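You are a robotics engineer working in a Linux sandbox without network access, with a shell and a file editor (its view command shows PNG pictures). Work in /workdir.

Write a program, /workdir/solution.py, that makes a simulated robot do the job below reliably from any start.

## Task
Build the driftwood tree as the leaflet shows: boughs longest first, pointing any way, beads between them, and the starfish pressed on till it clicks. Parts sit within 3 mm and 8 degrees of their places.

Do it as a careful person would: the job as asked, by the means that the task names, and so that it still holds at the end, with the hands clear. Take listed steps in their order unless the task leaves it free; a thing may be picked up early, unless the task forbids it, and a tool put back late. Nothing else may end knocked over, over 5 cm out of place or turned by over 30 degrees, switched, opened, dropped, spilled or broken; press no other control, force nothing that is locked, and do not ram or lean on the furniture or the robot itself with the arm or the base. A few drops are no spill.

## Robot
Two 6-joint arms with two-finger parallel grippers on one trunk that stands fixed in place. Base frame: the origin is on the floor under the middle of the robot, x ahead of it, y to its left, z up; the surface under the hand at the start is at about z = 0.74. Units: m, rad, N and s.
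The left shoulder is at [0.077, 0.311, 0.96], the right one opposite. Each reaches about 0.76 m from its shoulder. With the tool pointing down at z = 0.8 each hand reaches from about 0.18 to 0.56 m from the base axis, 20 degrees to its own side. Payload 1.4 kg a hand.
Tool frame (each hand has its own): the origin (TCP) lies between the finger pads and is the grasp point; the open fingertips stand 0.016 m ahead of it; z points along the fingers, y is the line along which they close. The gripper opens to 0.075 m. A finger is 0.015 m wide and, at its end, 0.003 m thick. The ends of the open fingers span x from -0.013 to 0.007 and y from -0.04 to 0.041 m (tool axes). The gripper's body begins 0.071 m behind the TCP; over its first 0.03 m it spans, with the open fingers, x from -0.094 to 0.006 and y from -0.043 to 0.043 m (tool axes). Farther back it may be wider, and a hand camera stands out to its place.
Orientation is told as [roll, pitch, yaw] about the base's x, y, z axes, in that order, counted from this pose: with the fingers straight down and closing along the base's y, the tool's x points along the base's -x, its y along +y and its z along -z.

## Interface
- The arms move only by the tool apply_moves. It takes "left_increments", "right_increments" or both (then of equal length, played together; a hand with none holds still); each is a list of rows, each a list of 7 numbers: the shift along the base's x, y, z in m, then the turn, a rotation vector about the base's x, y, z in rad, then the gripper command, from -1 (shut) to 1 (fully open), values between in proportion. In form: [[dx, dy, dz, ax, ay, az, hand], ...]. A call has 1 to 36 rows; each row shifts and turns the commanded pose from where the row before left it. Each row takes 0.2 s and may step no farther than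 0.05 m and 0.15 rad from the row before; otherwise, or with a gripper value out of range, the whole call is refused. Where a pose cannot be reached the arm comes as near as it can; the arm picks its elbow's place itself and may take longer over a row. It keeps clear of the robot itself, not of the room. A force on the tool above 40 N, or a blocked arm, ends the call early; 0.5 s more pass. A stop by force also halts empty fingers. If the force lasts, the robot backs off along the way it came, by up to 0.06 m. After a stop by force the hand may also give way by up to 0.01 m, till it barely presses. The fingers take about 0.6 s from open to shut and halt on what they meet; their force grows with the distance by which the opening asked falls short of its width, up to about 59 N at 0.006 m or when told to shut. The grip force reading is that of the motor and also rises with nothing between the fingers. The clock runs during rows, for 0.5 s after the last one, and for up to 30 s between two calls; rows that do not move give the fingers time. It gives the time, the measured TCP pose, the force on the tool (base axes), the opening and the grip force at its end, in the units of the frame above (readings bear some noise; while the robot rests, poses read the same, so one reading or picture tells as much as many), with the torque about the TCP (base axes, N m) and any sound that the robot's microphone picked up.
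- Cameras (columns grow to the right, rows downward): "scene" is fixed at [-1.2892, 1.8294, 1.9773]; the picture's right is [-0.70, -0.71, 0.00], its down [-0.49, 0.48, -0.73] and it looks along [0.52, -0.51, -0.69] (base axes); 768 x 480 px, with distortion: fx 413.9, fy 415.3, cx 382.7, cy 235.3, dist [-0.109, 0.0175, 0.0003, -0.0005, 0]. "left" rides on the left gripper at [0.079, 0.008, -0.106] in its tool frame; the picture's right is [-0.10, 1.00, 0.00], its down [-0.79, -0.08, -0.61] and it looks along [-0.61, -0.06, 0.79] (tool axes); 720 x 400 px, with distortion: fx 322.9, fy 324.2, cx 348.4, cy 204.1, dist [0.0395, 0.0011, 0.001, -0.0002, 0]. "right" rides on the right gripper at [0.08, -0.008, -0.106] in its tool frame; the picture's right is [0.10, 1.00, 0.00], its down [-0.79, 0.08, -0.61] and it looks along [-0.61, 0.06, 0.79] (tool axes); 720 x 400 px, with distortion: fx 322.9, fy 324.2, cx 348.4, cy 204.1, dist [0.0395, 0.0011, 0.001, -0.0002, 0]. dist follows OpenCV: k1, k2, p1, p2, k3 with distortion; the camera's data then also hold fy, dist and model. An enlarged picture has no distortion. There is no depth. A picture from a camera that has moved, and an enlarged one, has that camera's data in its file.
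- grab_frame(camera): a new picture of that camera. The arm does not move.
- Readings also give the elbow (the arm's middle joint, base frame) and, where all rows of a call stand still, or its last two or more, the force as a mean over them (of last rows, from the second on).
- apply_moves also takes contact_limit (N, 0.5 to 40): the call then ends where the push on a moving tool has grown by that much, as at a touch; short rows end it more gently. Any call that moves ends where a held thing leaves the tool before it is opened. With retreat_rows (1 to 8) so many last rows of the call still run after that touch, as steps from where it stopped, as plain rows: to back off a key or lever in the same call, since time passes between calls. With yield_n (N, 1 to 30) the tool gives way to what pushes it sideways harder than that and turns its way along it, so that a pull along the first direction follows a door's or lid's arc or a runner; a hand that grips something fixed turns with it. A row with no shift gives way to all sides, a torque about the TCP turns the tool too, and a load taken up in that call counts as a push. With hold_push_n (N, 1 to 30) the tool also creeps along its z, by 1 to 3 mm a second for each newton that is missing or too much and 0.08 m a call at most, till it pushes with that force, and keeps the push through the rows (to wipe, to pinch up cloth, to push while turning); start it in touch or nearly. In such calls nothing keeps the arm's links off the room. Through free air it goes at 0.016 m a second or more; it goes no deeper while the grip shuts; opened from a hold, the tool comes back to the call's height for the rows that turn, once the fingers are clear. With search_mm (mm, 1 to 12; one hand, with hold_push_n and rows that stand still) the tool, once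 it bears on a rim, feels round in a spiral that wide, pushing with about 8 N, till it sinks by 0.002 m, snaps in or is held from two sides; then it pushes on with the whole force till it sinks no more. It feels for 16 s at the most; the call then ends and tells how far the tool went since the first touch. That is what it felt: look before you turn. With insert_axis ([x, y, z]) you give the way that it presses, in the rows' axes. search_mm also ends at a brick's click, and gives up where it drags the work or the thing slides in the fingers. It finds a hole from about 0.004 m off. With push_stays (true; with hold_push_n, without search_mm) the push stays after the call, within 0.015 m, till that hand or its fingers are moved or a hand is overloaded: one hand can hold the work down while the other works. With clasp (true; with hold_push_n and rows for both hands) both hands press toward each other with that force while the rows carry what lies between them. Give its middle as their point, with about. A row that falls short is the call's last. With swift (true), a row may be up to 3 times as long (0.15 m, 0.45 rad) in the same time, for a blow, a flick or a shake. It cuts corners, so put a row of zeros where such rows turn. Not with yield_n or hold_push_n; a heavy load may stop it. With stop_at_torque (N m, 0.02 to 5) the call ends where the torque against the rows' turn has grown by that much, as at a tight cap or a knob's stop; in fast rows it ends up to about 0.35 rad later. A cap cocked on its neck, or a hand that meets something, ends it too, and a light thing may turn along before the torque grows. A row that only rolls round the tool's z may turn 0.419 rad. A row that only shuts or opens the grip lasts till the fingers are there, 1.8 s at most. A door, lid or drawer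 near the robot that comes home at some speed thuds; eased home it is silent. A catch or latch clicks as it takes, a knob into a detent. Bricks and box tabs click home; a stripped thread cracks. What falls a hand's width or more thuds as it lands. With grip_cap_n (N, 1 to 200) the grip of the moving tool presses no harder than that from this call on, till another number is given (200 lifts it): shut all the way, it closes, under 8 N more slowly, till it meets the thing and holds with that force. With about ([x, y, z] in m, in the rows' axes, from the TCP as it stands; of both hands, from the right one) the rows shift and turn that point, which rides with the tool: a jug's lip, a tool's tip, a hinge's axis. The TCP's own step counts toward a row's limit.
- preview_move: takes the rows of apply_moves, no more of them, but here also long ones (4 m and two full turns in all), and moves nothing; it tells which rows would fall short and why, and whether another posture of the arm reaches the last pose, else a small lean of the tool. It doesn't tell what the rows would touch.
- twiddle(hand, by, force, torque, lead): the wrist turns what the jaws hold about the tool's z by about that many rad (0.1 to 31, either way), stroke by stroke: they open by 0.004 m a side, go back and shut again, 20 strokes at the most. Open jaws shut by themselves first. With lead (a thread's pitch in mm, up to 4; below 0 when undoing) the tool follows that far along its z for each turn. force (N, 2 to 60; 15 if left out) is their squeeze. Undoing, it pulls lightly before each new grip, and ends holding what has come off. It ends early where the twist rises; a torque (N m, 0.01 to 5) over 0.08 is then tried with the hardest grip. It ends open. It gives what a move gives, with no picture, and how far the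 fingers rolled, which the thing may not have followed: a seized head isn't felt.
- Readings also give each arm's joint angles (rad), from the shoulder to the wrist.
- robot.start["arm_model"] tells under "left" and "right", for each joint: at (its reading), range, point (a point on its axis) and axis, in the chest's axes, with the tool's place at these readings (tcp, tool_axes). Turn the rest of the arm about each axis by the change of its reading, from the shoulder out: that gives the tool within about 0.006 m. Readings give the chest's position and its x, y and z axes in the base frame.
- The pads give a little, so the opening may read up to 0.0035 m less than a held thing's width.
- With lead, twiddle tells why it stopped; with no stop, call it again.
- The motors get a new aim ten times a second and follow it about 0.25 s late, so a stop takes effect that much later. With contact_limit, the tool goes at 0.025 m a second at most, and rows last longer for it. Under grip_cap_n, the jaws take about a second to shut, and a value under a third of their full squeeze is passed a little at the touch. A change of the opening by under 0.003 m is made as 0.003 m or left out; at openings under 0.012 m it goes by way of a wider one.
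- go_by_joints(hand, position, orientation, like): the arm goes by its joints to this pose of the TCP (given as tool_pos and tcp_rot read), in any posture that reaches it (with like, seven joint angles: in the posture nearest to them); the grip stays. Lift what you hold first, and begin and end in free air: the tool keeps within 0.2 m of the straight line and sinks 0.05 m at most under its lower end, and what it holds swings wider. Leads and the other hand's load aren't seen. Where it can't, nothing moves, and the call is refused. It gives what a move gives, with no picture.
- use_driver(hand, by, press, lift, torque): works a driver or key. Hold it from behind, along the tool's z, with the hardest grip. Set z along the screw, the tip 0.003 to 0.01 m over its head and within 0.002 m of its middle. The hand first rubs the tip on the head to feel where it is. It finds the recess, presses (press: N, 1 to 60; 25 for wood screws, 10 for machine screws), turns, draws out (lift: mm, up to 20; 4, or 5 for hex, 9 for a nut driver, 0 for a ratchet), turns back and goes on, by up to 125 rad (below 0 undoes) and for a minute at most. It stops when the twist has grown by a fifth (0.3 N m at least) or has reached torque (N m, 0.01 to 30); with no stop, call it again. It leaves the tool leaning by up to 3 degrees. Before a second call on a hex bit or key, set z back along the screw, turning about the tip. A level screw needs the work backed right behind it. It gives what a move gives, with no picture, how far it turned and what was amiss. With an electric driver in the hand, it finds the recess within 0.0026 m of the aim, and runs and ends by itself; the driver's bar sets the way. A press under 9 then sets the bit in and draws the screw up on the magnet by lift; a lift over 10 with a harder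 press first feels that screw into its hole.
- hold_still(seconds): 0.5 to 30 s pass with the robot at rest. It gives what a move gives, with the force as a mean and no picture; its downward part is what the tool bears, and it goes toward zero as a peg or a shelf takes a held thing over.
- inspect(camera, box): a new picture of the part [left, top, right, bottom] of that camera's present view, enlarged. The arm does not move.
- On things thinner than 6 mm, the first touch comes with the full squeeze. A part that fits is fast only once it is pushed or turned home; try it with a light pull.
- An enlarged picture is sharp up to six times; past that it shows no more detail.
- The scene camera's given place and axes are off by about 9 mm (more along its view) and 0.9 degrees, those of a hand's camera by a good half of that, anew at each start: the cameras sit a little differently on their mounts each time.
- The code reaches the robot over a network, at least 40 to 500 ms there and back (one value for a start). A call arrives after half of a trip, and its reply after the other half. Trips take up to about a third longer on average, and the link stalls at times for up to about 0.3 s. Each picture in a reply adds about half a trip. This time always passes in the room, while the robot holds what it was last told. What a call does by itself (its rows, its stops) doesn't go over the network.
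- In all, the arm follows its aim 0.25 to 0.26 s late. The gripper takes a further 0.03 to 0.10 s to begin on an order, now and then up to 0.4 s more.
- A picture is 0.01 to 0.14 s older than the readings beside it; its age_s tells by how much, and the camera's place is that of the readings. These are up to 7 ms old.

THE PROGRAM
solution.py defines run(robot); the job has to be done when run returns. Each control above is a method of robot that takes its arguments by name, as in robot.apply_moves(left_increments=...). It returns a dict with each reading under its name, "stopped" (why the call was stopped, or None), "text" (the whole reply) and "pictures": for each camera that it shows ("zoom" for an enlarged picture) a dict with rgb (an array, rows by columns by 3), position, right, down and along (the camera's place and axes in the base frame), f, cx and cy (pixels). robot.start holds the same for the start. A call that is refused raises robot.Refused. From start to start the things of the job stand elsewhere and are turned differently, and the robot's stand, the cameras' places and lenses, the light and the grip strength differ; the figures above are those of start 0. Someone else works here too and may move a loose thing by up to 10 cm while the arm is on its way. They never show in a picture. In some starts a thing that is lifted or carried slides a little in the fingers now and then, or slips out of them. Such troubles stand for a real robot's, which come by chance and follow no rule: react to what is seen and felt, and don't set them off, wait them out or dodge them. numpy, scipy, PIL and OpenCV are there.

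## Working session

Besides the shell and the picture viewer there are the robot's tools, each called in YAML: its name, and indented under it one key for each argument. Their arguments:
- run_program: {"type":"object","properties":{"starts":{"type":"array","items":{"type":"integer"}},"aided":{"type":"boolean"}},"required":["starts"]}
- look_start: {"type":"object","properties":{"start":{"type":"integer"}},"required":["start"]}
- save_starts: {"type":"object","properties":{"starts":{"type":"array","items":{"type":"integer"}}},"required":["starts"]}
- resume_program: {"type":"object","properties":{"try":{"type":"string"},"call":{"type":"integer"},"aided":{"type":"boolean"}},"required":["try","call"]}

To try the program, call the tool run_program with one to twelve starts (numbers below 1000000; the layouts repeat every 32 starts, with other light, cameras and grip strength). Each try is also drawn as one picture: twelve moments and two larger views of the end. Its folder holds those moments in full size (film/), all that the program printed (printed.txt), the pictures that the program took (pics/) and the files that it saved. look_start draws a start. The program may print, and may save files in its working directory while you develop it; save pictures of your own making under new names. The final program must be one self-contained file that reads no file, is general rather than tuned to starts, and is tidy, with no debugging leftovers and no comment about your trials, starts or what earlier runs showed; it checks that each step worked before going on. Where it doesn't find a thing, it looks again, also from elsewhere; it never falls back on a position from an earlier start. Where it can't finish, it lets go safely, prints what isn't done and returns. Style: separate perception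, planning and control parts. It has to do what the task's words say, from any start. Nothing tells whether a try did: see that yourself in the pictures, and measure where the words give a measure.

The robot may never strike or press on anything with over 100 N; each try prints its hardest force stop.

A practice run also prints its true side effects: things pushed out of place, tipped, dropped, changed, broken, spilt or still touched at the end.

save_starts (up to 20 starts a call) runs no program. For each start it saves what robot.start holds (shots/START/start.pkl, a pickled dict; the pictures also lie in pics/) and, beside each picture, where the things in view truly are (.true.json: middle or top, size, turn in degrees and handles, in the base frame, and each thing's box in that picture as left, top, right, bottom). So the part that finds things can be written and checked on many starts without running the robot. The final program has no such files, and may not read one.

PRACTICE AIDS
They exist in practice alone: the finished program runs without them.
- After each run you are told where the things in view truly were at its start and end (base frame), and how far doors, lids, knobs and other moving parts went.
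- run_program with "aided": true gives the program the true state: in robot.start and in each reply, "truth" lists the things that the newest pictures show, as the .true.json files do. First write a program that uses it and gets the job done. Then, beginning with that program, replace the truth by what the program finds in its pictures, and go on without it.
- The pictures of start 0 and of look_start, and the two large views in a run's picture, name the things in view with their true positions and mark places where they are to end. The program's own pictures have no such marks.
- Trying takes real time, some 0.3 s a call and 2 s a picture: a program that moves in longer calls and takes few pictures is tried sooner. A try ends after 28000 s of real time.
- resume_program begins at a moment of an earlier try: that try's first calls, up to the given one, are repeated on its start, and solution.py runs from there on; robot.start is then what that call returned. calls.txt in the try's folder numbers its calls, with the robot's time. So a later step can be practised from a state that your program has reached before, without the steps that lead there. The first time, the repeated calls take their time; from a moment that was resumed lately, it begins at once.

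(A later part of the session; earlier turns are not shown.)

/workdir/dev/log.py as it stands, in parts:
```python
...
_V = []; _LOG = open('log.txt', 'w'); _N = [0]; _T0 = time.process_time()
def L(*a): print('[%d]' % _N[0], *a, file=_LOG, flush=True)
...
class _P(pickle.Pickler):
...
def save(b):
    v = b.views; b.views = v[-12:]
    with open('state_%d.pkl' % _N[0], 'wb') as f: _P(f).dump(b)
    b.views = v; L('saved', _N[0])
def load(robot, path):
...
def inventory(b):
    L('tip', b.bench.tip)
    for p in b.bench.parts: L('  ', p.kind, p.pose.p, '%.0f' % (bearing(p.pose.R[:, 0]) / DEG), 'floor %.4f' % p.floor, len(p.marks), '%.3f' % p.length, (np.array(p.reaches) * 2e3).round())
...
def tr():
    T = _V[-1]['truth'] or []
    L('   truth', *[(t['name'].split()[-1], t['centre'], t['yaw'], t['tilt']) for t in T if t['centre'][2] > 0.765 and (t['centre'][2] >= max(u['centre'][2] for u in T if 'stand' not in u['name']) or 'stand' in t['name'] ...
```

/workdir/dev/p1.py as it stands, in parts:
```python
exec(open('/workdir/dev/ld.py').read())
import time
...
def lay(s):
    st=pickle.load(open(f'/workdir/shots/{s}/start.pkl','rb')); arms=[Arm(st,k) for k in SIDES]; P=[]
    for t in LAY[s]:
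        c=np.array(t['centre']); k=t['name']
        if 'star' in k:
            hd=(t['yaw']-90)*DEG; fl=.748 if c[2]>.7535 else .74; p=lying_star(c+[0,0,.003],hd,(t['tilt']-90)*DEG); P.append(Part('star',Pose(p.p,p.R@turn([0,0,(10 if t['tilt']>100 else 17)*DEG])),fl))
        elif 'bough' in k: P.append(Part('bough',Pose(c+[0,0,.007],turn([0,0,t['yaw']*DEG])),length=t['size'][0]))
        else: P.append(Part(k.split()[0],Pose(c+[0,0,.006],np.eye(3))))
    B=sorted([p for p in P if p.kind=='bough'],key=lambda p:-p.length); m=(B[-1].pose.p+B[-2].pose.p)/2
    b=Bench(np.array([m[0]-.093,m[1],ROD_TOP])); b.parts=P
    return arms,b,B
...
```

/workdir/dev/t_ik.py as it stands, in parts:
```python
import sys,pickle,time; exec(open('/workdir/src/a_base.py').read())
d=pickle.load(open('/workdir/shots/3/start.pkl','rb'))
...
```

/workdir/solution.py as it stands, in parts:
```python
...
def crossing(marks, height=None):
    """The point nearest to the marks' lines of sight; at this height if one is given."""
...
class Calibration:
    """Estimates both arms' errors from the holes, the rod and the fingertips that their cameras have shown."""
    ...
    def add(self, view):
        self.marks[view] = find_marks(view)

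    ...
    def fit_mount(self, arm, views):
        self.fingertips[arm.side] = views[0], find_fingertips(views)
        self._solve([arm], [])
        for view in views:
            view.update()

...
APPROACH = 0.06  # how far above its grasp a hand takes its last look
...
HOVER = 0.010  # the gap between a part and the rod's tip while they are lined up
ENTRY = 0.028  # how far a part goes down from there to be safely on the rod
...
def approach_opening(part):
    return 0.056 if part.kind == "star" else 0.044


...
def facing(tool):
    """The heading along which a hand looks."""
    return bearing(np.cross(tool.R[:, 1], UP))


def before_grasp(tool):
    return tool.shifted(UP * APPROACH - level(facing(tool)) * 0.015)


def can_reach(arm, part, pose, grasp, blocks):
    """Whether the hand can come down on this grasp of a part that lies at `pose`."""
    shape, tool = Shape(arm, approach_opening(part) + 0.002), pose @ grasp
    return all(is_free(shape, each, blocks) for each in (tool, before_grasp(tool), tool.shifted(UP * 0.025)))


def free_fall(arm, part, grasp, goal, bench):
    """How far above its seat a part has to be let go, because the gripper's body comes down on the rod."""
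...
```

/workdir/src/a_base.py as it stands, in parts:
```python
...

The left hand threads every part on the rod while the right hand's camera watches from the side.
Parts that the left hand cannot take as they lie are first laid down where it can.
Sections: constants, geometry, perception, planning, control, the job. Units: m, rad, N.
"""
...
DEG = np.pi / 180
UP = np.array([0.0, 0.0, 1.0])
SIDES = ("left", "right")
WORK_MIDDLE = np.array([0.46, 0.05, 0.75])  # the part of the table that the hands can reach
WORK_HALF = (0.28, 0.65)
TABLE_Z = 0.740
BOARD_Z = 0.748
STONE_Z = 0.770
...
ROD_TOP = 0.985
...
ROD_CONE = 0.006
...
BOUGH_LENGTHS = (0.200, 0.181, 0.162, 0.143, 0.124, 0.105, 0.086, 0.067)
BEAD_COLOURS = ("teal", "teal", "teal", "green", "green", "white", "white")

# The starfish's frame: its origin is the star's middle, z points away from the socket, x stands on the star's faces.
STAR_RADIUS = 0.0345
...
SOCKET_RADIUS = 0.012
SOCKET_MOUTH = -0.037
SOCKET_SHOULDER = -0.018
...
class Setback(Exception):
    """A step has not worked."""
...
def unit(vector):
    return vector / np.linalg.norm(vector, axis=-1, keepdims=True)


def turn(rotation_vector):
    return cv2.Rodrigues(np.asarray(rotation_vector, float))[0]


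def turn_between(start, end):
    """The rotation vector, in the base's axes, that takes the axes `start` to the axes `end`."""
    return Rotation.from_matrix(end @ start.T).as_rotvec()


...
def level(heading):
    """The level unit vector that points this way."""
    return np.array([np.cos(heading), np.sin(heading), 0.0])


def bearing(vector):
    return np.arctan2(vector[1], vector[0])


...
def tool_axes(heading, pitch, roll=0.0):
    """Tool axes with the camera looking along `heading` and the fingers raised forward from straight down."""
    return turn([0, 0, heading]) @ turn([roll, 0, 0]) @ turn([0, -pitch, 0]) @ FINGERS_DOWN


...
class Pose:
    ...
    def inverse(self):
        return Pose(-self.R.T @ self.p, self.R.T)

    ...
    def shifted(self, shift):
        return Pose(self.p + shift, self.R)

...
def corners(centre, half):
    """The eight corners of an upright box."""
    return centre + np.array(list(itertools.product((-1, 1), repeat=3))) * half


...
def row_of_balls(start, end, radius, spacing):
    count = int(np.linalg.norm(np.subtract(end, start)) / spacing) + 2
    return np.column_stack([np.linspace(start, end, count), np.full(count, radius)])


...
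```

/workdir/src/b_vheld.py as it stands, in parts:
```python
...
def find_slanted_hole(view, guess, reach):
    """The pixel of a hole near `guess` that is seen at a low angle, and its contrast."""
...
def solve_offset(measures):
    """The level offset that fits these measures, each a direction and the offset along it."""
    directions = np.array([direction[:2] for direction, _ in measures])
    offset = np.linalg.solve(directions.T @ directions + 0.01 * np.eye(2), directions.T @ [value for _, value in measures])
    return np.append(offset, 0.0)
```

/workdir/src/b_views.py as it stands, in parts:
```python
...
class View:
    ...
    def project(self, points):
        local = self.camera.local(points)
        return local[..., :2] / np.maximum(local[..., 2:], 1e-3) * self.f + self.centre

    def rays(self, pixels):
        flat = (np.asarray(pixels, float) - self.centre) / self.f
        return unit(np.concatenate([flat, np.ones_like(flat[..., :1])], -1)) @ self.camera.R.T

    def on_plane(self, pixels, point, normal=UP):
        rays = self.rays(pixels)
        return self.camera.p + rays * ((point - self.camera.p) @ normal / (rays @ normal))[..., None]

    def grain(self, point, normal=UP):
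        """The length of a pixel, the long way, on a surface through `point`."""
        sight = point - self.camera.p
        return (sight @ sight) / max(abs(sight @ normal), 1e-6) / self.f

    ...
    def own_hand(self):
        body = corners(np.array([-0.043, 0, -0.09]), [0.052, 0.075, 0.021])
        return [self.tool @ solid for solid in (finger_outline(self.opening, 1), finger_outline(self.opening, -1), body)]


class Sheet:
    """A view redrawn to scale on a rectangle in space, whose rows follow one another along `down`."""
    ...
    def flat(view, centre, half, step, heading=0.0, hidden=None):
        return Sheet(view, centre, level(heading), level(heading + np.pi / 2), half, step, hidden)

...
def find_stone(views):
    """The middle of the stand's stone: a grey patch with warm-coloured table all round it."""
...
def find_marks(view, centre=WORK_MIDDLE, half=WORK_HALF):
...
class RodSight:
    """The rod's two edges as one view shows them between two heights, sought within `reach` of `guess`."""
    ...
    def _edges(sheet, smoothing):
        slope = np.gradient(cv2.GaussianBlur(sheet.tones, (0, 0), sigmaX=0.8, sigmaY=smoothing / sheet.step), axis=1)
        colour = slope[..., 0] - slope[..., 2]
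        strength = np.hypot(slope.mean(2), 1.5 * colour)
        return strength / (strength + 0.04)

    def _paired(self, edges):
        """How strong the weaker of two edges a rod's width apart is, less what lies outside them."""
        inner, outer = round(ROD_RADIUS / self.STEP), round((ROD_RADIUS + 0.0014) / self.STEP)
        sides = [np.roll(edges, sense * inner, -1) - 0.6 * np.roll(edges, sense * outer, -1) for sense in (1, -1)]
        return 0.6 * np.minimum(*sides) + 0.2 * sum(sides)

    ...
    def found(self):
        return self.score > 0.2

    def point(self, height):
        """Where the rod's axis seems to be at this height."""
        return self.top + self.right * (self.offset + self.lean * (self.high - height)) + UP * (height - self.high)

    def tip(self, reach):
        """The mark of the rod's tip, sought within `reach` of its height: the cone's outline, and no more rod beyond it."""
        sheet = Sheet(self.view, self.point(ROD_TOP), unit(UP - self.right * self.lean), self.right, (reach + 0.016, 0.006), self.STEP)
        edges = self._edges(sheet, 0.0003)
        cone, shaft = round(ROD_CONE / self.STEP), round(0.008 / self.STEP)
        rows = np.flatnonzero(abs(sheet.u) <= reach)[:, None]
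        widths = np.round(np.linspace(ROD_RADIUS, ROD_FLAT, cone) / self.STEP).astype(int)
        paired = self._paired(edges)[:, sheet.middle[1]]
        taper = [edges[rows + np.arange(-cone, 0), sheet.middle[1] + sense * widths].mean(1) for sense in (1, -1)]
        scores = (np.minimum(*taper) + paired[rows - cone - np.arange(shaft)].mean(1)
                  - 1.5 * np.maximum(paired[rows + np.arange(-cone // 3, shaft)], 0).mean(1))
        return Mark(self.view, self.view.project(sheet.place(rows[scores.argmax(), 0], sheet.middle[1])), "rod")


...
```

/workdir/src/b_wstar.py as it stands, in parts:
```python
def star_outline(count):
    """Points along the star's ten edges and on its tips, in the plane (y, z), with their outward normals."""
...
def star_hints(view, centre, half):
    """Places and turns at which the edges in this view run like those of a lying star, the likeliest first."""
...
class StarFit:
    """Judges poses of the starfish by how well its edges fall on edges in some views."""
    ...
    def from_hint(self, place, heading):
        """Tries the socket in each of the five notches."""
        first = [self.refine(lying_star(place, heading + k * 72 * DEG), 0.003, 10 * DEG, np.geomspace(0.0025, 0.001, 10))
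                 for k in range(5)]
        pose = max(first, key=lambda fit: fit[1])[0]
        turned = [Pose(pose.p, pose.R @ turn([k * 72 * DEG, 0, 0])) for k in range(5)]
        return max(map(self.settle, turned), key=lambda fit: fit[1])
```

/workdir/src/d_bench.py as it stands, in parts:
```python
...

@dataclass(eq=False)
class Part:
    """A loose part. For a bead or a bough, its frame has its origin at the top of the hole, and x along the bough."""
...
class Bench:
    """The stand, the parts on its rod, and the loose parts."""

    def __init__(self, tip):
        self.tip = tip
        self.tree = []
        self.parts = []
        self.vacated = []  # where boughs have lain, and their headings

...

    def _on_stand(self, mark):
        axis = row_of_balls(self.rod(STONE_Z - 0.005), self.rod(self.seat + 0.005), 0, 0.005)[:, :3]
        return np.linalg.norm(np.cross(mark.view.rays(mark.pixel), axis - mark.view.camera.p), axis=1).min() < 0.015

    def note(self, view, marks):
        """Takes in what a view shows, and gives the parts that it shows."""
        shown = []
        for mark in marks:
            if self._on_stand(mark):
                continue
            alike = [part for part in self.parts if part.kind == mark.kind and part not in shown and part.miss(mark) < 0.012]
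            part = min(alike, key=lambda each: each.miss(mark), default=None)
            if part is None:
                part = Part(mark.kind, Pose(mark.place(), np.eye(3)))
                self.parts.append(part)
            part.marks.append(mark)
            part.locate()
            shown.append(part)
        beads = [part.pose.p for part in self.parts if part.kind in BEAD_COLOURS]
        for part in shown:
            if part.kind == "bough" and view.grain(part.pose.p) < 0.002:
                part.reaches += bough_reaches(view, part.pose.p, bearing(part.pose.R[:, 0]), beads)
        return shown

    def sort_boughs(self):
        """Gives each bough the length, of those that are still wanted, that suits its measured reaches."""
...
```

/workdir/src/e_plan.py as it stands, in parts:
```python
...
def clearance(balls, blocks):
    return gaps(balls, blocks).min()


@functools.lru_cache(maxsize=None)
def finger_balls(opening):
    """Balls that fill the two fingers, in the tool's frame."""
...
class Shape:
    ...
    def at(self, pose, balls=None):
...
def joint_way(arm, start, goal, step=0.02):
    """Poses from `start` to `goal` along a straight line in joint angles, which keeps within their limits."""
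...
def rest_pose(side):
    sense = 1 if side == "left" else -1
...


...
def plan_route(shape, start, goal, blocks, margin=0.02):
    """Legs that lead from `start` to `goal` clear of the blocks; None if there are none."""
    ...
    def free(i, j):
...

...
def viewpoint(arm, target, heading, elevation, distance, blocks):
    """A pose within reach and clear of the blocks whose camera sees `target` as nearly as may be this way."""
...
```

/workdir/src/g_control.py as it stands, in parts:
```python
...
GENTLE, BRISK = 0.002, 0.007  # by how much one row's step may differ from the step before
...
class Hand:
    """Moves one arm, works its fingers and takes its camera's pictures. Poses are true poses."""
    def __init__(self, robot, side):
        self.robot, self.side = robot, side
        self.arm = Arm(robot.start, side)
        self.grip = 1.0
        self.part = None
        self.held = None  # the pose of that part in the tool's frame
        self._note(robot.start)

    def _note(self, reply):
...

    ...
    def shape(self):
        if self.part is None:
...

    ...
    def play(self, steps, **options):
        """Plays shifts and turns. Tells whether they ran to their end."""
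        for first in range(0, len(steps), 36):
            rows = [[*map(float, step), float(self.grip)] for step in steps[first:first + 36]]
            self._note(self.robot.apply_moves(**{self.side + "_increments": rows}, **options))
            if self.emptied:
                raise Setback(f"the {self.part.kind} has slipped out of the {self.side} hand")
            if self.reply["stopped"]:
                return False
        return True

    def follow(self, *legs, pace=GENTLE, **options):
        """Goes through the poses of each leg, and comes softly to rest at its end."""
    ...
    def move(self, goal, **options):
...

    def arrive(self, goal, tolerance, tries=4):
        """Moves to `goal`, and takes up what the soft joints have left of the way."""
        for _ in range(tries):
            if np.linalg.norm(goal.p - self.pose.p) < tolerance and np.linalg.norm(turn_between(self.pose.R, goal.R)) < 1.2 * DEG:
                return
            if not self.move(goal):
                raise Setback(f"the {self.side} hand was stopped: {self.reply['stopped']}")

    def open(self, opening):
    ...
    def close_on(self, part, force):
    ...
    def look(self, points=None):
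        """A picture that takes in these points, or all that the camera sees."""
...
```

```bash
cd /workdir && python3 - <<'E'
import re
def sub(path, old, new):
    s=open(path).read(); assert s.count(old)==1,(path,old,s.count(old)); open(path,'w').write(s.replace(old,new))
sub('src/a_base.py','''The left hand threads every part on the rod while the right hand's camera watches from the side.
Parts that the left hand cannot take as they lie are first laid down where it can.
''','''One hand takes a part and threads it on the rod while the other hand's camera watches from the side.
A part that cannot be taken to the rod as it lies is first laid down elsewhere.
''')
sub('src/a_base.py','''BEAD_COLOURS = ("teal", "teal", "teal", "green", "green", "white", "white")
''','''BEAD_COLOURS = ("teal", "teal", "teal", "green", "green", "white", "white")
ORDER = [kind for colour in (*BEAD_COLOURS, "star") for kind in ("bough", colour)]
''')
sub('src/b_vheld.py','''    """The level offset that fits these measures, each a direction and the offset along it."""
    directions = np.array([direction[:2] for direction, _ in measures])
    offset = np.linalg.solve(directions.T @ directions + 0.01 * np.eye(2), directions.T @ [value for _, value in measures])
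    return np.append(offset, 0.0)
''','''    """The level offset that fits these measures, each a direction and the offset along it; None if they leave it open."""
    directions = np.array([direction[:2] for direction, _ in measures]).reshape(-1, 2)
    if np.linalg.eigvalsh(directions.T @ directions)[0] < 0.2:
        return None
    return np.append(np.linalg.lstsq(directions, [value for _, value in measures], rcond=None)[0], 0.0)
''')
sub('src/b_views.py','''    def tip(self, reach):''','''    def foot(self, low):
        """The height down to which the rod is bare, sought above `low`."""
        half = (self.high - low) / 2
        sheet = Sheet(self.view, self.point(low + half), unit(self.right * self.lean - UP), self.right, (half, 0.006), self.STEP)
        paired = self._paired(self._edges(sheet, 0.0006))[:, sheet.middle[1] - 1:sheet.middle[1] + 2].max(1)
        return self.high - self.STEP * np.cumsum(paired - 0.4 * self.score).argmax()

    def tip(self, reach):''')
open('src/b_wstar.py','a').write('''

def find_star(views, centre=WORK_MIDDLE, half=WORK_HALF):
    """The pose of the starfish where it lies, or None."""
    hints = sorted((hint for view in views for hint in star_hints(view, centre, half)[:2]), key=lambda hint: -hint[0])
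    tried = []
    for score, place, heading in hints:
        if score > 0.27 and len(tried) < 3 and all(np.linalg.norm(place - other) > 0.02 for other in tried):
            tried.append(place)
            clear = [view for view in views if Sheet.flat(view, place, (0.04, 0.04), 0.005).seen.mean() > 0.85]
            pose, fit = StarFit(sorted(clear, key=lambda view: view.grain(place))[:3]).from_hint(place, heading) if clear else (None, 0)
            if fit > 0.48:
                return pose
    return None
''')
# bench
sub('src/d_bench.py','''    def __init__(self, tip):
        self.tip = tip
''','''    def __init__(self):
        self.tip = None  # of the rod
''')
sub('src/d_bench.py','''    def _on_stand(self, mark):
        axis = row_of_balls(self.rod(STONE_Z - 0.005), self.rod(self.seat + 0.005), 0, 0.005)[:, :3]
        return np.linalg.norm(np.cross(mark.view.rays(mark.pixel), axis - mark.view.camera.p), axis=1).min() < 0.015
''','''    def _misleading(self, mark):
        """Whether this mark lies on the stand or on the starfish's socket."""
        places = [*np.linspace(self.rod(STONE_Z - 0.005), self.rod(self.seat + 0.005), 40),
                  *(part.pose @ (UP * z) for part in self.parts if part.kind == "star" for z in (SOCKET_MOUTH, SOCKET_SHOULDER))]
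        return np.linalg.norm(np.cross(mark.view.rays(mark.pixel), np.array(places) - mark.view.camera.p), axis=1).min() < 0.014
''')
sub('src/d_bench.py','if self._on_stand(mark):','if self._misleading(mark):')
sub('src/d_bench.py','''            part.marks.append(mark)
''','''            part.marks = part.marks[-7:] + [mark]
''')
open('src/d_bench.py','a').write('''
    def wanted(self):
        """The loose parts that will do as the next one."""
        count = len(self.tree)
        if ORDER[count] == "bough":
            return [part for length, part in self.sort_boughs().items() if length == BOUGH_LENGTHS[count // 2]]
        return [part for part in self.parts if part.kind == ORDER[count]]
''')
# control
sub('src/g_control.py','''        self.grip = 1.0
''','''        self.other = None
        self.grip = 1.0
''')
sub('src/g_control.py','''            self._note(self.robot.apply_moves(**{self.side + "_increments": rows}, **options))
            if self.emptied:
                raise Setback(f"the {self.part.kind} has slipped out of the {self.side} hand")
            if self.reply["stopped"]:
''','''            reply = self.robot.apply_moves(**{self.side + "_increments": rows}, **options)
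            self._note(reply)
            self.other._note(reply)
            for hand in (self, self.other):
                if hand.emptied:
                    raise Setback(f"the {hand.part.kind} has slipped out of the {hand.side} hand")
            if reply["stopped"]:
''')
sub('src/g_control.py','''        for _ in range(tries):
            if np.linalg.norm(goal.p - self.pose.p) < tolerance and np.linalg.norm(turn_between(self.pose.R, goal.R)) < 1.2 * DEG:
                return
            if not self.move(goal):
                raise''','''        for _ in range(tries):
            if np.all(abs(goal.p - self.pose.p) < tolerance) and np.linalg.norm(turn_between(self.pose.R, goal.R)) < 1.2 * DEG:
                return
            if not self.move(goal, **options):
                raise''')
sub('src/g_control.py','def arrive(self, goal, tolerance, tries=4):','def arrive(self, goal, tolerance, tries=4, **options):')
open('src/g_control.py','a').write('''

class Crew:
    """Takes the two hands through free air, one at a time."""

    def __init__(self, robot, bench):
        self.bench = bench
        self.hands = left, right = [Hand(robot, side) for side in SIDES]
        left.other, right.other = right, left
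        self.arms = [hand.arm for hand in self.hands]

    def hand_of(self, arm):
        return self.hands[self.arms.index(arm)]

    def nearest_first(self, place):
        """The hands that are free."""
        return sorted((hand for hand in self.hands if hand.part is None), key=lambda hand: np.linalg.norm(place - hand.arm.shoulder))

    def _travel(self, hand, goal):
        """Tells whether there was a free way."""
        blocks = hand.other.shape.blocks(hand.other.pose, 0.02)
        if clearance(hand.shape.at(goal), blocks) < 0.025:
            return False
        legs = plan_route(hand.shape, hand.pose, goal, blocks + self.bench.blocks(rod_margin=0.02))
        if legs and not hand.follow(*legs, pace=BRISK / 2 if hand.part else BRISK):
            raise Setback(f"the {hand.side} arm was stopped: {hand.reply['stopped']}")
        return bool(legs)

    def reach(self, hand, goal):
        """Takes a hand to `goal` if there is a way. The other one makes room if it has to and is free."""
        return self._travel(hand, goal) or (hand.other.part is None and self._travel(hand.other, rest_pose(hand.other.side))
                                            and self._travel(hand, goal))

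    def go(self, hand, goal):
        if not self.reach(hand, goal):
            raise Setback(f"the {hand.side} hand has no free way")

    def park(self, hand):
        if np.linalg.norm(hand.pose.p - rest_pose(hand.side).p) > 0.02:
            self.go(hand, rest_pose(hand.side))

    def look_at(self, hand, target, half, heading, elevation, distance):
        """A view of the box round `target`; None if the hand cannot get to a place for it."""
        blocks = self.bench.blocks(rod_margin=0.02) + (hand.other.shape.blocks(hand.other.pose, 0.04) if hand.other.part else [])
        pose = viewpoint(hand.arm, target, heading, elevation, distance, blocks)
        if pose is None or not self.reach(hand, pose):
            return None
        return hand.look(corners(target, half))
''')
E
rm src/h_job.py
cat > src/h_scout.py <<'E'


# ======================================================================================
# Looking about
# ======================================================================================

def outward(hand):
    return 1 if hand.side == "left" else -1


def ahead_of(hand, place):
    return bearing(place - hand.arm.shoulder)


class Scout:
    """Takes the hands' cameras to where they show what has to be known, and keeps the bench up to date."""

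    def __init__(self, crew):
        self.crew, self.bench = crew, crew.bench

    def survey(self):
        """Looks over the table with both hands, and learns the arms' errors from what they see."""
        bench, calibration = self.bench, Calibration(self.crew.arms)
        for hand in self.crew.hands:
            views = self._overview(hand)
            calibration.fit_mount(hand.arm, views)
            for view in views:
                calibration.add(view)
        stone = find_stone(list(calibration.marks))
        if stone is None:
            raise Setback("the stand is not to be seen")
        bench.tip = np.array([*stone[:2], ROD_TOP])
        for hand in self.crew.hands:
            self._survey_side(hand, calibration)
        calibration.fit(calibration.arms, ((0.014, 0.06), (0.006, 0.0)))
        if len(calibration.rod_tips) < 2:
            raise Setback("the rod is not to be seen")
        bench.tip = crossing(calibration.rod_tips)
        star = find_star([view for view in calibration.marks if view.f < 1000])
        bench.parts = [] if star is None else [Part("star", star, floor_under(star))]
        for view, marks in sorted(calibration.marks.items(), key=lambda item: -item[0].f):
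            bench.note(view, marks)
        bench.parts = [part for part in bench.parts if part.kind == "star" or part.certain and part.floor in (TABLE_Z, BOARD_Z)]

    @staticmethod
    def _overview(hand):
        sense, views = outward(hand), []
        for x, y, z, heading, pitch in ((0.25, 0.33, 1.02, 22, 6), (0.25, 0.22, 1.02, 0, 4), (0.28, 0.25, 1.05, -28, 14),
                                        (0.31, 0.3, 1.05, -4, 24), (0.27, 0.38, 1.03, 5, 12)):
            goal = Pose(np.array([x, sense * y, z]), tool_axes(sense * heading * DEG, pitch * DEG))
            hand.follow(joint_way(hand.arm, hand.pose, goal), pace=BRISK)
            views.append(hand.look())
        return views

    def _survey_side(self, hand, calibration):
        sense, stand = outward(hand), self.bench.tip
        places = [mark.place() for marks in calibration.marks.values() for mark in marks if sense * (mark.place() - stand)[1] > 0]
        middle = np.median(places, 0) if places else np.array([stand[0], stand[1] + sense * 0.22, BOARD_Z])
        for x, y, heading, elevation, distance in ((-0.05, 0, 0, 70, 0.29), (0.03, 0.04, -25, 52, 0.27), (0.06, 0, 0, 50, 0.24),
                                                   (0.03, -0.03, 28, 50, 0.27), (-0.02, 0, 0, 30, 0.22), (-0.07, -0.1, -35, 50, 0.27)):
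            view = self.crew.look_at(hand, middle + [x, sense * y, 0], [0.12, 0.16, 0.005], sense * heading * DEG, elevation * DEG, distance)
            if view:
                calibration.add(view)
        calibration.fit([hand.arm], ((0.014, 0.06), (0.008, 0.02)))
        stone = find_stone([view for view in calibration.marks if view.arm is hand.arm])
        calibration.rod_tips += self._rod_tips(hand, stand if stone is None else stone)
        calibration.fit([hand.arm], ((0.008, 0.0),))
        self.crew.park(hand)

    def _rod_tips(self, hand, guess):
        guess, marks = np.array([*guess[:2], ROD_TOP]), []
        low = max(ROD_TOP - 0.055, self.bench.seat + 0.002)
        for heading, elevation, distance in ((-40, 28, 0.22), (-75, 22, 0.24)):
            view = self.crew.look_at(hand, guess - UP * 0.02, [0.04] * 3, outward(hand) * heading * DEG, elevation * DEG, distance)
            sight = view and RodSight(view, guess, low, max(ROD_TOP - 0.015, low + 0.008), 0.035)
            if sight and sight.found:
                marks.append(sight.tip(0.015))
        return marks

    # ---- loose parts ----

    def sight(self, part, view):
        """Updates a part from a close view, and tells whether that shows it."""
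        return view is not None and part in self.bench.note(view, find_marks(view, part.pose.p, (0.14, 0.14)))

    def look_down_on(self, hand, part, heading):
        half = part.length / 2 + 0.03 if part.kind == "bough" else 0.06
        return self.crew.look_at(hand, part.pose.p, [half, half, 0.005], heading, 58 * DEG, 0.2)

    def examine(self, part):
        """Looks at a part from several sides till its place is certain, and forgets it if it is not there."""
        part.marks = []
        hands = self.crew.nearest_first(part.pose.p)
        for hand, swing in itertools.product(hands, (-25, 25, -60, 60)):
            self.sight(part, self.look_down_on(hand, part, ahead_of(hand, part.pose.p) + swing * DEG))
            if part.certain:
                return True
            if not part.marks and swing > 0:
                break
        self.bench.parts.remove(part)
        return False

    def search(self, hint, found):
        """Looks over the table from `hint` outward till `found` tells that it is enough."""
        grid = [WORK_MIDDLE + [x, y, 0] for x in (-0.15, 0.0, 0.15) for y in np.arange(-3, 4) * 0.17]
        spots = [np.array([*hint[:2], BOARD_Z])] + sorted(grid, key=lambda spot: np.linalg.norm((spot - hint)[:2]))
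        tours = [(index + 4 * rank, spot, rank) for index, spot in enumerate(spots) for rank in (0, 1, 2)]
        for _, spot, rank in sorted(tours, key=lambda tour: tour[0]):
            hands = self.crew.nearest_first(spot)
            hand = hands[rank == 1 and len(hands) > 1 and np.linalg.norm((spot - hands[1].arm.shoulder)[:2]) < 0.68]
            heading = ahead_of(hand, spot) + outward(hand) * (0, -20, 35)[rank] * DEG
            view = self.crew.look_at(hand, spot, [0.13, 0.15, 0.005], heading, (62, 50, 45)[rank] * DEG, 0.26)
            if view is None:
                continue
            known = list(self.bench.parts)
            for part in self.bench.note(view, find_marks(view, spot, (0.2, 0.22))):
                if part not in known:
                    self.examine(part)
            if found():
                return True
        return False

    # ---- the rod ----

    def stack_top(self, hand, expected):
        """The height at which the bare rod begins, sought near `expected`; None if no view shows the rod."""
        tip = self.bench.tip
        low = min(expected + 0.008, tip[2] - ROD_CONE - 0.008)
        high = min(expected + 0.04, tip[2] - ROD_CONE)
        for eye, swing in itertools.product((hand, hand.other), (0, 30, -30)):
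            view = self.crew.look_at(eye, self.bench.rod(expected + 0.005), [0.025, 0.025, 0.035], ahead_of(eye, tip) + swing * DEG, 28 * DEG, 0.22)
            sight = view and RodSight(view, tip, low, high, 0.012)
            if sight and sight.found:
                return sight.foot(expected - 0.028)
        return None

    def _gauge(self, eye, hand):
        """One camera's measure of how far the held part's hole is beside the rod: a direction and the offset along it."""
        tip, part, pose = self.bench.tip, hand.part, hand.pose @ hand.held
        hull = pose @ corners(-UP * part.height / 2, [part.length / 2 if part.kind == "bough" else 0.013, 0.017, 0.009])
        low = max(tip[2] - (0.12 if eye is hand and part.kind == "bough" else 0.05), self.bench.seat + 0.003)
        view = eye.look(np.vstack([corners(pose.p, [0.02] * 3), corners(self.bench.rod(low), [0.02, 0.02, 0])]))
        rod = RodSight(view, tip, low, tip[2] - ROD_CONE, 0.012, view.own_hand() + [hull] * (eye is hand))
        guess = pose.p if eye is hand else pose @ (-UP * part.height)
        if eye is hand and part.kind != "bough":
            pixel, contrast = view.project(guess), 1.0
        else:
            pixel, contrast = find_slanted_hole(view, guess + rod.right * rod.offset * rod.found, 0.012)
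        hole = view.on_plane(pixel, rod.point(guess[2]), rod.sight)
        offset = (hole - rod.point(hole[2])) @ rod.right
        _V[-1]['dots']=[(pixel,(0,0,255)),(view.project(rod.point(tip[2])),(255,0,0))]; L('  mis',eye.side,'rod %.2f off %.1f lean %.1f'%(rod.score,rod.offset*1e3,rod.lean/DEG),'hole %.2f e %.1f z %.1f'%(contrast,offset*1e3,(hole[2]-guess[2])*1e3))  # DEV
        return [(rod.right, offset)] if rod.found and contrast > 0.15 else []

    def _watch(self, hand, swing):
        """Brings the other hand's camera to where it looks up at the held part and the rod's tip."""
        watcher = hand.other
        blocks = self.bench.blocks(rod_margin=0.02) + hand.shape.blocks(hand.pose, 0.05)
        pose = viewpoint(watcher.arm, self.bench.tip, facing(hand.pose) - outward(watcher) * swing, -22 * DEG, 0.26, blocks)
        return pose is not None and (np.linalg.norm(pose.p - watcher.pose.p) < 0.02 or self.crew.reach(watcher, pose))

    def hole_offset(self, hand):
        """How far the hole of the part that hovers over the rod is beside the rod's tip."""
        measures = self._gauge(hand, hand)
        for swing in (100, 55, 135):
            if self._watch(hand, swing * DEG):
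                measures += self._gauge(hand.other, hand)
            if solve_offset(measures) is not None:
                return solve_offset(measures)
        raise Setback(f"the {hand.part.kind}'s hole and the rod are not to be seen together")
E
cat > src/i_job.py <<'E'


# ======================================================================================
# The job
# ======================================================================================

TRIES = 10  # for each part


class Builder:
    def __init__(self, robot):
        self.bench = Bench()
        self.crew = Crew(robot, self.bench)
        self.scout = Scout(self.crew)
        self.last_seen = WORK_MIDDLE  # where a part that has gone missing was last

    # ---- choosing a part ----

    def choose(self):
        """The next part, and a plan for it."""
        bench, arms = self.bench, self.crew.arms
        for part in bench.wanted():
            if not part.certain:
                self.scout.examine(part)
        if not bench.wanted() and not self.scout.search(self.last_seen, bench.wanted):
            raise Setback(f"the next {ORDER[len(bench.tree)]} is not to be found")
        for planner, part in itertools.product((plan_mounting, plan_relay), bench.wanted()):
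            plan = planner(arms, part, bench, bench.blocks(part))
            if plan:
                return part, plan
        for other in [other for other in bench.parts if np.linalg.norm(other.pose.p - part.pose.p) < 0.12]:
            self.scout.examine(other)
        raise Setback(f"the {part.kind} cannot be taken as it lies")

    # ---- taking it, and laying it down ----

    def confirm(self, part, view):
        self.last_seen = part.pose.p
        if not self.scout.sight(part, view):
            part.marks = []
            raise Setback(f"the {part.kind} is not where it was")

    def take(self, hand, part, grasp):
        bench = self.bench
        hand.open(approach_opening(part))
        part.marks = []
        self.confirm(part, self.scout.look_down_on(hand, part, facing(part.pose @ grasp)))
        self.crew.go(hand, before_grasp(part.pose @ grasp))
        self.confirm(part, hand.look(corners(part.pose.p, [0.04, 0.04, 0.005])))
        if part not in bench.wanted() or not can_reach(hand.arm, part, part.pose, grasp, shrunk(bench.blocks(part), 0.002)):
            raise Setback(f"the {part.kind} does not lie as it seemed")
        tool = part.pose @ grasp
        hand.arrive(tool.shifted(UP * 0.02), 0.0015)
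        hand.arrive(tool, 0.001, 3, contact_limit=8)
        hand.close_on(part, 20 if part.kind in BEAD_COLOURS else 60)
        hand.held = Pose(hand.held.p * [1, 0, 1], hand.held.R)
        if not 0.016 < hand.opening < 0.03:
            hand.open(approach_opening(part))
            part.marks = []
            raise Setback(f"the fingers have missed the {part.kind}")
        bench.parts.remove(part)
        if part.kind == "bough":
            bench.vacated.append((part.pose.p - UP * part.height, bearing(part.pose.R[:, 0])))
        hand.move(hand.pose.shifted(UP * APPROACH))

    def lay_down(self, hand, goal):
        part, tool = hand.part, goal @ hand.held.inverse()
        self.crew.go(hand, tool.shifted(UP * APPROACH))
        hand.arrive(tool.shifted(UP * 0.015), 0.002, 2)
        hand.move(tool.shifted(-UP * 0.002), contact_limit=5)
        part.pose, part.marks = hand.pose @ hand.held, []
        self.bench.parts.append(part)
        hand.open(approach_opening(part))
        hand.move(before_grasp(hand.pose))

    # ---- on the rod ----

    def line_up(self, hand, hover):
        """Moves the held part till its hole is over the rod's tip, and gives the tool's pose there."""
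        for _ in range(5):
            offset = self.scout.hole_offset(hand)
            L('offset', offset * 1e3); tr()  # DEV
            goal = Pose(np.append((hand.pose.p - offset)[:2], hover.p[2]), hover.R)
            if np.linalg.norm(offset) < 0.0012:
                return goal
            hand.arrive(goal, np.array([0.0005, 0.0005, 0.003]))
        raise Setback(f"the {hand.part.kind} cannot be lined up with the rod")

    def thread(self, hand, goal):
        bench, part, grasp = self.bench, hand.part, hand.held.inverse()
        hover = Pose(bench.rod(bench.tip[2] + HOVER + part.height), goal.R) @ grasp
        self.crew.go(hand, hover.shifted(UP * HOVER))
        hand.arrive(hover, np.array([0.0015, 0.0015, 0.003]))
        for _ in range(2):
            start = self.line_up(hand, hover)
            if hand.move(start.shifted(-UP * ENTRY), contact_limit=6, pace=GENTLE / 2):
                break
            hand.arrive(start, np.array([0.0015, 0.0015, 0.003]))
        else:
            raise Setback(f"the {part.kind} does not go on the rod")
        L('entry', (hand.pose.p - start.p) * 1e3)  # DEV
        self.crew.park(hand.other)
        fall = free_fall(hand.arm, part, grasp, goal, bench, bench.blocks())
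        end = Pose(np.append(start.p[:2], (goal @ grasp).p[2] + fall), start.R)
        if end.p[2] < hand.pose.p[2] - 0.002:
            hand.move(end, contact_limit=8)
            L('down', fall, (hand.pose.p - end.p) * 1e3)  # DEV
        self.let_go(hand)

    def is_on_rod(self, hand):
        hole = hand.pose @ (hand.held @ (-UP * hand.part.height))
        return np.linalg.norm((hole - self.bench.tip)[:2]) < 0.012 and hole[2] < self.bench.tip[2] - 0.008

    def let_go(self, hand):
        """Opens the fingers, and sees whether what they had has become a part of the tree or where else it is."""
        bench, part, pose = self.bench, hand.part, hand.pose @ hand.held
        near_rod = np.linalg.norm((pose.p - bench.tip)[:2]) < 0.03
        hand.open(approach_opening(part))
        hand.move(hand.pose.shifted(UP * 0.015 - level(facing(hand.pose)) * 0.04 * near_rod))
        self.last_seen, part.pose = pose.p, Pose(bench.rod(bench.seat + part.height), turn(UP * bearing(pose.R[:, 0])))
        if near_rod:
            bench.tree.append(part)
            top = self.scout.stack_top(hand, bench.seat)
            L('stack', len(bench.tree), top and round((top - bench.seat) * 1e3, 1)); tr()  # DEV
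            if top is not None and top > bench.seat - part.height / 2:
                return
            bench.tree.pop()
        count = sum(other.kind == part.kind for other in bench.parts)
        self.scout.search(pose.p, lambda: sum(other.kind == part.kind for other in bench.parts) > count)

    # ---- the whole ----

    def recover(self):
        """Frees the hands after a setback."""
        for hand in self.crew.hands:
            if hand.part and (hand.emptied or self.is_on_rod(hand)):
                self.let_go(hand)
            elif hand.part:
                self.lay_down(hand, hand.part.pose)

    def add_part(self):
        count = len(self.bench.tree)
        for _ in range(TRIES):
            try:
                self.recover()
                if len(self.bench.tree) == count:
                    part, plan = self.choose()
                    L('plan', count, part.kind, '%.3f' % part.length, part.pose.p, plan.arm.side, plan.on_rod, plan.grasp.p)  # DEV
                    hand = self.crew.hand_of(plan.arm)
                    self.take(hand, part, plan.grasp)
                    (self.thread if plan.on_rod else self.lay_down)(hand, plan.goal)
            except Setback as setback:
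                print(f"Part {count + 1}: {setback}.")
                L('SETBACK', setback)  # DEV
            if len(self.bench.tree) > count:
                return
        raise Setback(f"part {count + 1}, the {ORDER[count]}, could not be put on")
E
python3 - <<'E'
def sub(path, old, new):
    s=open(path).read(); assert s.count(old)==1,(path,old,s.count(old)); open(path,'w').write(s.replace(old,new))
import os; os.chdir('/workdir')
sub('src/e_plan.py','''@functools.lru_cache(maxsize=None)
def finger_balls''','''def shrunk(blocks, by):
    return np.asarray(blocks) + [0, 0, 0, 0, -by, by, -by]


@functools.lru_cache(maxsize=None)
def finger_balls''')
sub('src/d_bench.py','''@dataclass(eq=False)
class Part:''','''def floor_under(star):
    """The height of what a starfish with this pose lies on."""
    rim = [SOCKET_RADIUS * level(angle) + UP * z for angle in np.arange(12) * 30 * DEG for z in (SOCKET_MOUTH + 0.001, SOCKET_SHOULDER - 0.002)]
    lowest = (star @ np.vstack([rim, np.insert(star_outline(1)[0], 0, 0, 1)]))[:, 2].min()
    return BOARD_Z if abs(lowest - BOARD_Z) < 0.005 else TABLE_Z if lowest < BOARD_Z else lowest


@dataclass(eq=False)
class Part:''')
sub('dev/log.py','''    v = b.views; b.views = v[-12:]
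    with open('state_%d.pkl' % _N[0], 'wb') as f: _P(f).dump(b)
    b.views = v; L('saved', _N[0])''','''    with open('state_%d.pkl' % _N[0], 'wb') as f: _P(f).dump(b)
    L('saved', _N[0])''')
sub('dev/p1.py','b=Bench(np.array([m[0]-.093,m[1],ROD_TOP]));','b=Bench(); b.tip=np.array([m[0]-.093,m[1],ROD_TOP]);')
E
cat > dev/build.sh <<'E'
#!/bin/bash
# build.sh [dev files...]: src + dev files -> solution.py; without dev files the lines marked DEV are left out
cd /workdir
if [ $# -eq 0 ]; then cat src/*.py | grep -v '# DEV$' > solution.py; else cat src/*.py "$@" > solution.py; fi
python3 -m py_compile solution.py && wc -l solution.py
E
cat > dev/e11.py <<'E'

def dev_run(robot):
    b=Builder(robot); b.scout.survey(); b.bench.sort_boughs(); inventory(b); save(b)
    try:
        for i in range(15): b.add_part()
    finally: save(b)
E
dev/build.sh dev/e11.py dev/log.py
```

```text
1783 solution.py
```

run_program:
  starts: [0]
  aided: true

```text
start 0: the program ran to its end; ended at 488 s after 212 calls; force stops 0; side effects: none; picture: runs/018_start0/film.png
truly, at the start (base frame, m): driftwood bough middle [0.532, -0.185, 0.755], turned 5.0 degrees; teal glass bead middle [0.513, 0.291, 0.754], turned -92.0 degrees; driftwood bough middle [0.524, 0.464, 0.755], turned -4.0 degrees; teal glass bead middle [0.454, -0.132, 0.754], turned -87.0 degrees; driftwood bough middle [0.547, 0.348, 0.755], turned -1.0 degrees; teal glass bead middle [0.432, 0.41, 0.754], turned -92.0 degrees; driftwood bough middle [0.562, -0.068, 0.755], turned 5.0 degrees; green glass bead middle [0.441, -0.075, 0.754], turned -87.0 degrees; driftwood bough middle [0.574, -0.125, 0.755], turned 1.0 degrees; green glass bead middle [0.426, 0.352, 0.754], turned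 -92.0 degrees; driftwood bough middle [0.577, 0.404, 0.755], turned -1.0 degrees; white glass bead middle [0.487, 0.408, 0.754], turned -92.0 degrees; driftwood bough middle [0.585, -0.009, 0.755], turned 5.0 degrees; white glass bead middle [0.459, 0.289, 0.754], turned -12.0 degrees; driftwood bough middle [0.59, 0.288, 0.755], turned -4.0 degrees; starfish topper middle [0.43, -0.014, 0.756], turned -100.0 degrees
truly, at the end (base frame, m): driftwood bough middle [0.508, 0.145, 0.777], turned 44.0 degrees; teal glass bead middle [0.508, 0.145, 0.79], turned -111.0 degrees; driftwood bough middle [0.508, 0.145, 0.803], turned -19.0 degrees; driftwood bough middle [0.547, 0.348, 0.755], turned -1.0 degrees; teal glass bead middle [0.432, 0.41, 0.754], turned -92.0 degrees; driftwood bough middle [0.562, -0.068, 0.755], turned 5.0 degrees; green glass bead middle [0.441, -0.075, 0.754], turned -87.0 degrees; driftwood bough middle [0.574, -0.125, 0.755], turned 1.0 degrees; green glass bead middle [0.426, 0.352, 0.754], turned -92.0 degrees; driftwood bough middle [0.577, 0.404, 0.755], turned -1.0 degrees; white glass bead middle [0.487, 0.408, 0.754], turned -92.0 degrees; driftwood bough middle [0.585, -0.009, 0.755], turned 5.0 degrees; white glass bead middle [0.459, 0.29, 0.754], turned -12.0 degrees; driftwood bough middle [0.59, 0.288, 0.755], turned -4.0 degrees; starfish topper middle [0.43, -0.014, 0.756], turned -100.0 degrees; stone tree stand middle [0.508, 0.145, 0.862], turned -90.0 degrees
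e(15): b.add_part()
                        ~~~~~~~~~~^^
  File "solution.py", line 1709, in add_part
    part, plan = self.choose()
                 ~~~~~~~~~~~^^
  File "solution.py", line 1587, in choose
    if not bench.wanted() and not self.scout.search(self.last_seen, bench.wanted):
                                  ~~~~~~~~~~~~~~~~~^^^^^^^^^^^^^^^^^^^^^^^^^^^^^^
  File "solution.py", line 1503, in search
    hand = hands[rank == 1 and len(hands) > 1 and np.linalg.norm((spot - hands[1].arm.shoulder)[:2]) < 0.68]
           ~~~~~^^^^^^^^^^^^^^^^^^^^^^^^^^^^^^^^^^^^^^^^^^^^^^^^^^^^^^^^^^^^^^^^^^^^^^^^^^^^^^^^^^^^^^^^^^^^
TypeError: list indices must be integers or slices, not numpy.bool
```

```bash
cd /workdir && cat > dev/s.sh <<'E'
#!/bin/bash
# s.sh RUN [from call] [to call]: the log without moves and pictures, but with stops and sounds
awk -v a=${2:-0} -v b=${3:-99999} '{n=substr($1,2)+0; if ($1 !~ /^\[/ || (n>=a && n<=b)) print}' /workdir/runs/$1/log.txt | grep -v " pic " | awk '!/ mv / || /stopped|heard|left the/' | cut -c1-${W:-210}
E
chmod +x dev/s.sh; dev/s.sh 018_start0 | head -75
```

```text
[54] tip [0.5028 0.1547 0.9848]
[54]    star [ 0.4234 -0.0062  0.759 ] 159 floor 0.7480 0 0.030 []
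[54]    green [ 0.4396 -0.0662  0.76  ] 0 floor 0.7480 8 0.030 []
[54]    white [0.4478 0.2994 0.76  ] 0 floor 0.7480 8 0.030 []
[54]    teal [0.5021 0.3015 0.76  ] 0 floor 0.7480 8 0.030 []
[54]    bough [0.5351 0.3597 0.762 ] -1 floor 0.7480 8 0.162 [161. 169. 157. 164. 163. 166. 157. 163. 161. 151. 178.]
[54]    green [0.4133 0.3609 0.76  ] 0 floor 0.7480 7 0.030 []
[54]    teal [0.418  0.4191 0.76  ] 0 floor 0.7480 8 0.030 []
[54]    white [0.4733 0.4185 0.76  ] 0 floor 0.7480 8 0.030 []
[54]    bough [0.5095 0.4764 0.762 ] -4 floor 0.7480 7 0.181 [185. 179.]
[54]    bough [0.5644 0.4171 0.762 ] -1 floor 0.7480 6 0.105 [ 99. 110.  99.]
[54]    bough [0.5797 0.3007 0.762 ] -7 floor 0.7480 8 0.067 [63. 73. 69. 76. 63. 75. 67. 74.]
[54]    bough [ 0.5594 -0.0569  0.762 ] 7 floor 0.7480 8 0.143 [139. 149. 141. 145. 139. 145. 141. 146. 139.]
[54]    bough [ 0.5729 -0.1132  0.762 ] 1 floor 0.7480 8 0.124 [121. 131. 121. 126. 119. 128. 121. 128. 121.]
[54]    teal [ 0.454  -0.1232  0.76  ] 0 floor 0.7480 8 0.030 []
[54]    bough [ 0.5329 -0.1747  0.762 ] 6 floor 0.7480 8 0.200 [193. 193. 193.]
[54]    bough [0.5803 0.003  0.762 ] 4 floor 0.7480 2 0.086 [81. 92. 83. 88.]
[54] saved 54
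[54] plan 0 bough 0.200 [ 0.5329 -0.1747  0.762 ] right True [-0.06   -0.      0.0038]
[69]   mis right rod 0.56 off -0.0 lean -0.3 hole 0.41 e -0.5 z -2.1
[71]   mis left rod 0.55 off -3.1 lean 0.3 hole 0.92 e -2.2 z -4.9
[71] offset [1.2209 2.0954 0.    ]
[71]    truth ('bough', [0.509, 0.147, 0.998], 44.0, 1)
[74]   mis right rod 0.54 off 0.3 lean -0.3 hole 0.40 e -0.8 z -2.5
[75]   mis left rod 0.55 off -3.2 lean 0.3 hole 0.88 e 0.6 z -6.1
[75] offset [-0.9254  0.2319  0.    ]
[75]    truth ('bough', [0.507, 0.145, 0.998], 44.0, 1)
[76] entry [  0.4042  -0.8107 -28.2637]
[78] down 0.0 [ 0.1882 -0.0938  8.3836]
[82] stack 1 -1.8
[82]    truth ('bough', [0.508, 0.145, 0.777], 44.0, 0)
[82] plan 1 teal 0.030 [0.5021 0.3015 0.76  ] left True [-0.0058 -0.      0.0062]
[97]   mis left rod 0.43 off -1.1 lean 0.0 hole 1.00 e 1.7 z 0.5
[99]   mis right rod 0.60 off 1.8 lean -0.3 hole 0.81 e 3.7 z -1.4
[99] offset [ 3.2518 -3.0947  0.    ]
[99]    truth ('bead', [0.511, 0.141, 1.0], -111.0, 1)
[102]   mis left rod 0.40 off -2.5 lean 0.0 hole 1.00 e 1.2 z -0.8
[103]   mis right rod 0.60 off 1.8 lean -0.3 hole 0.75 e -0.5 z -1.9
[103] offset [-0.6589 -1.0638  0.    ]
[103]    truth ('bead', [0.507, 0.143, 0.999], -111.0, 1)
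[105]   mis left rod 0.39 off -2.9 lean 0.0 hole 1.00 e 0.8 z -0.8
[106]   mis right rod 0.60 off 2.0 lean -0.6 hole 0.75 e -0.2 z -2.3
[106] offset [-0.2879 -0.7456  0.    ]
[106]    truth ('bead', [0.507, 0.143, 1.001], -111.0, 1)
[107] entry [  0.0359  -0.0857 -27.309 ]
[109] down 0.10005844290164359 [0.5505 0.3622 4.5186]
[110]  mv l 2 open/let_go/thread/add_part d [0. 0. 0.] p [0.5035, 0.1438, 0.9153] F [0.0, -0.8, -0.3] w 0.0444 0.1 heard: thud
[113] stack 2 -2.8
[113]    truth ('bead', [0.508, 0.145, 0.79], -111.0, 0)
[113] plan 2 bough 0.181 [0.5095 0.4764 0.762 ] left True [-0.0478 -0.      0.0042]
[130]   mis left rod 0.47 off -1.7 lean 0.0 hole 0.38 e 3.2 z 0.4
[132]   mis right rod 0.56 off 1.5 lean -0.6 hole 0.54 e 0.3 z -1.2
[132] offset [-0.2175 -3.3413  0.    ]
[132]    truth ('bough', [0.508, 0.141, 1.0], -19.0, 1)
[135]   mis left rod 0.47 off -3.3 lean 0.3 hole 0.43 e 2.2 z 0.0
[136]   mis right rod 0.57 off 1.6 lean -0.6 hole 0.72 e 0.2 z -2.1
[136] offset [-0.1213 -2.2941  0.    ]
[136]    truth ('bough', [0.508, 0.143, 1.002], -19.0, 0)
[141]   mis left rod 0.45 off -1.6 lean 0.0 hole 0.43 e -2.4 z -0.4
[142]   mis right rod 0.56 off 1.6 lean -0.6 hole 0.56 e -1.1 z -3.8
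[142] offset [-0.733   2.8444  0.    ]
[142]    truth ('bough', [0.507, 0.148, 1.001], -19.0, 1)
[146]   mis left rod 0.47 off -1.6 lean 0.3 hole 0.42 e 0.7 z -0.1
[147]   mis right rod 0.56 off 1.7 lean -0.6 hole 0.57 e -0.3 z -2.6
[147] offset [-0.4221 -0.5867  0.    ]
[147]    truth ('bough', [0.507, 0.145, 1.001], -19.0, 0)
[148] entry [  0.1567  -0.3546 -27.9957]
[150] down 0.0 [ 0.3431 -0.1158  1.0641]
[154] stack 3 -26.2
[154]    truth ('bough', [0.508, 0.145, 0.803], -19.0, 0)
[212] saved 212
[212] Traceback (most recent call last):
  File "solution.py", line 1777, in run
    try: (globals().get('dev_run') or _run)(rec)
         ~~~~~~~~~~~~~~~~~~~~~~~~~~~~~~~~~~^^^^^
```

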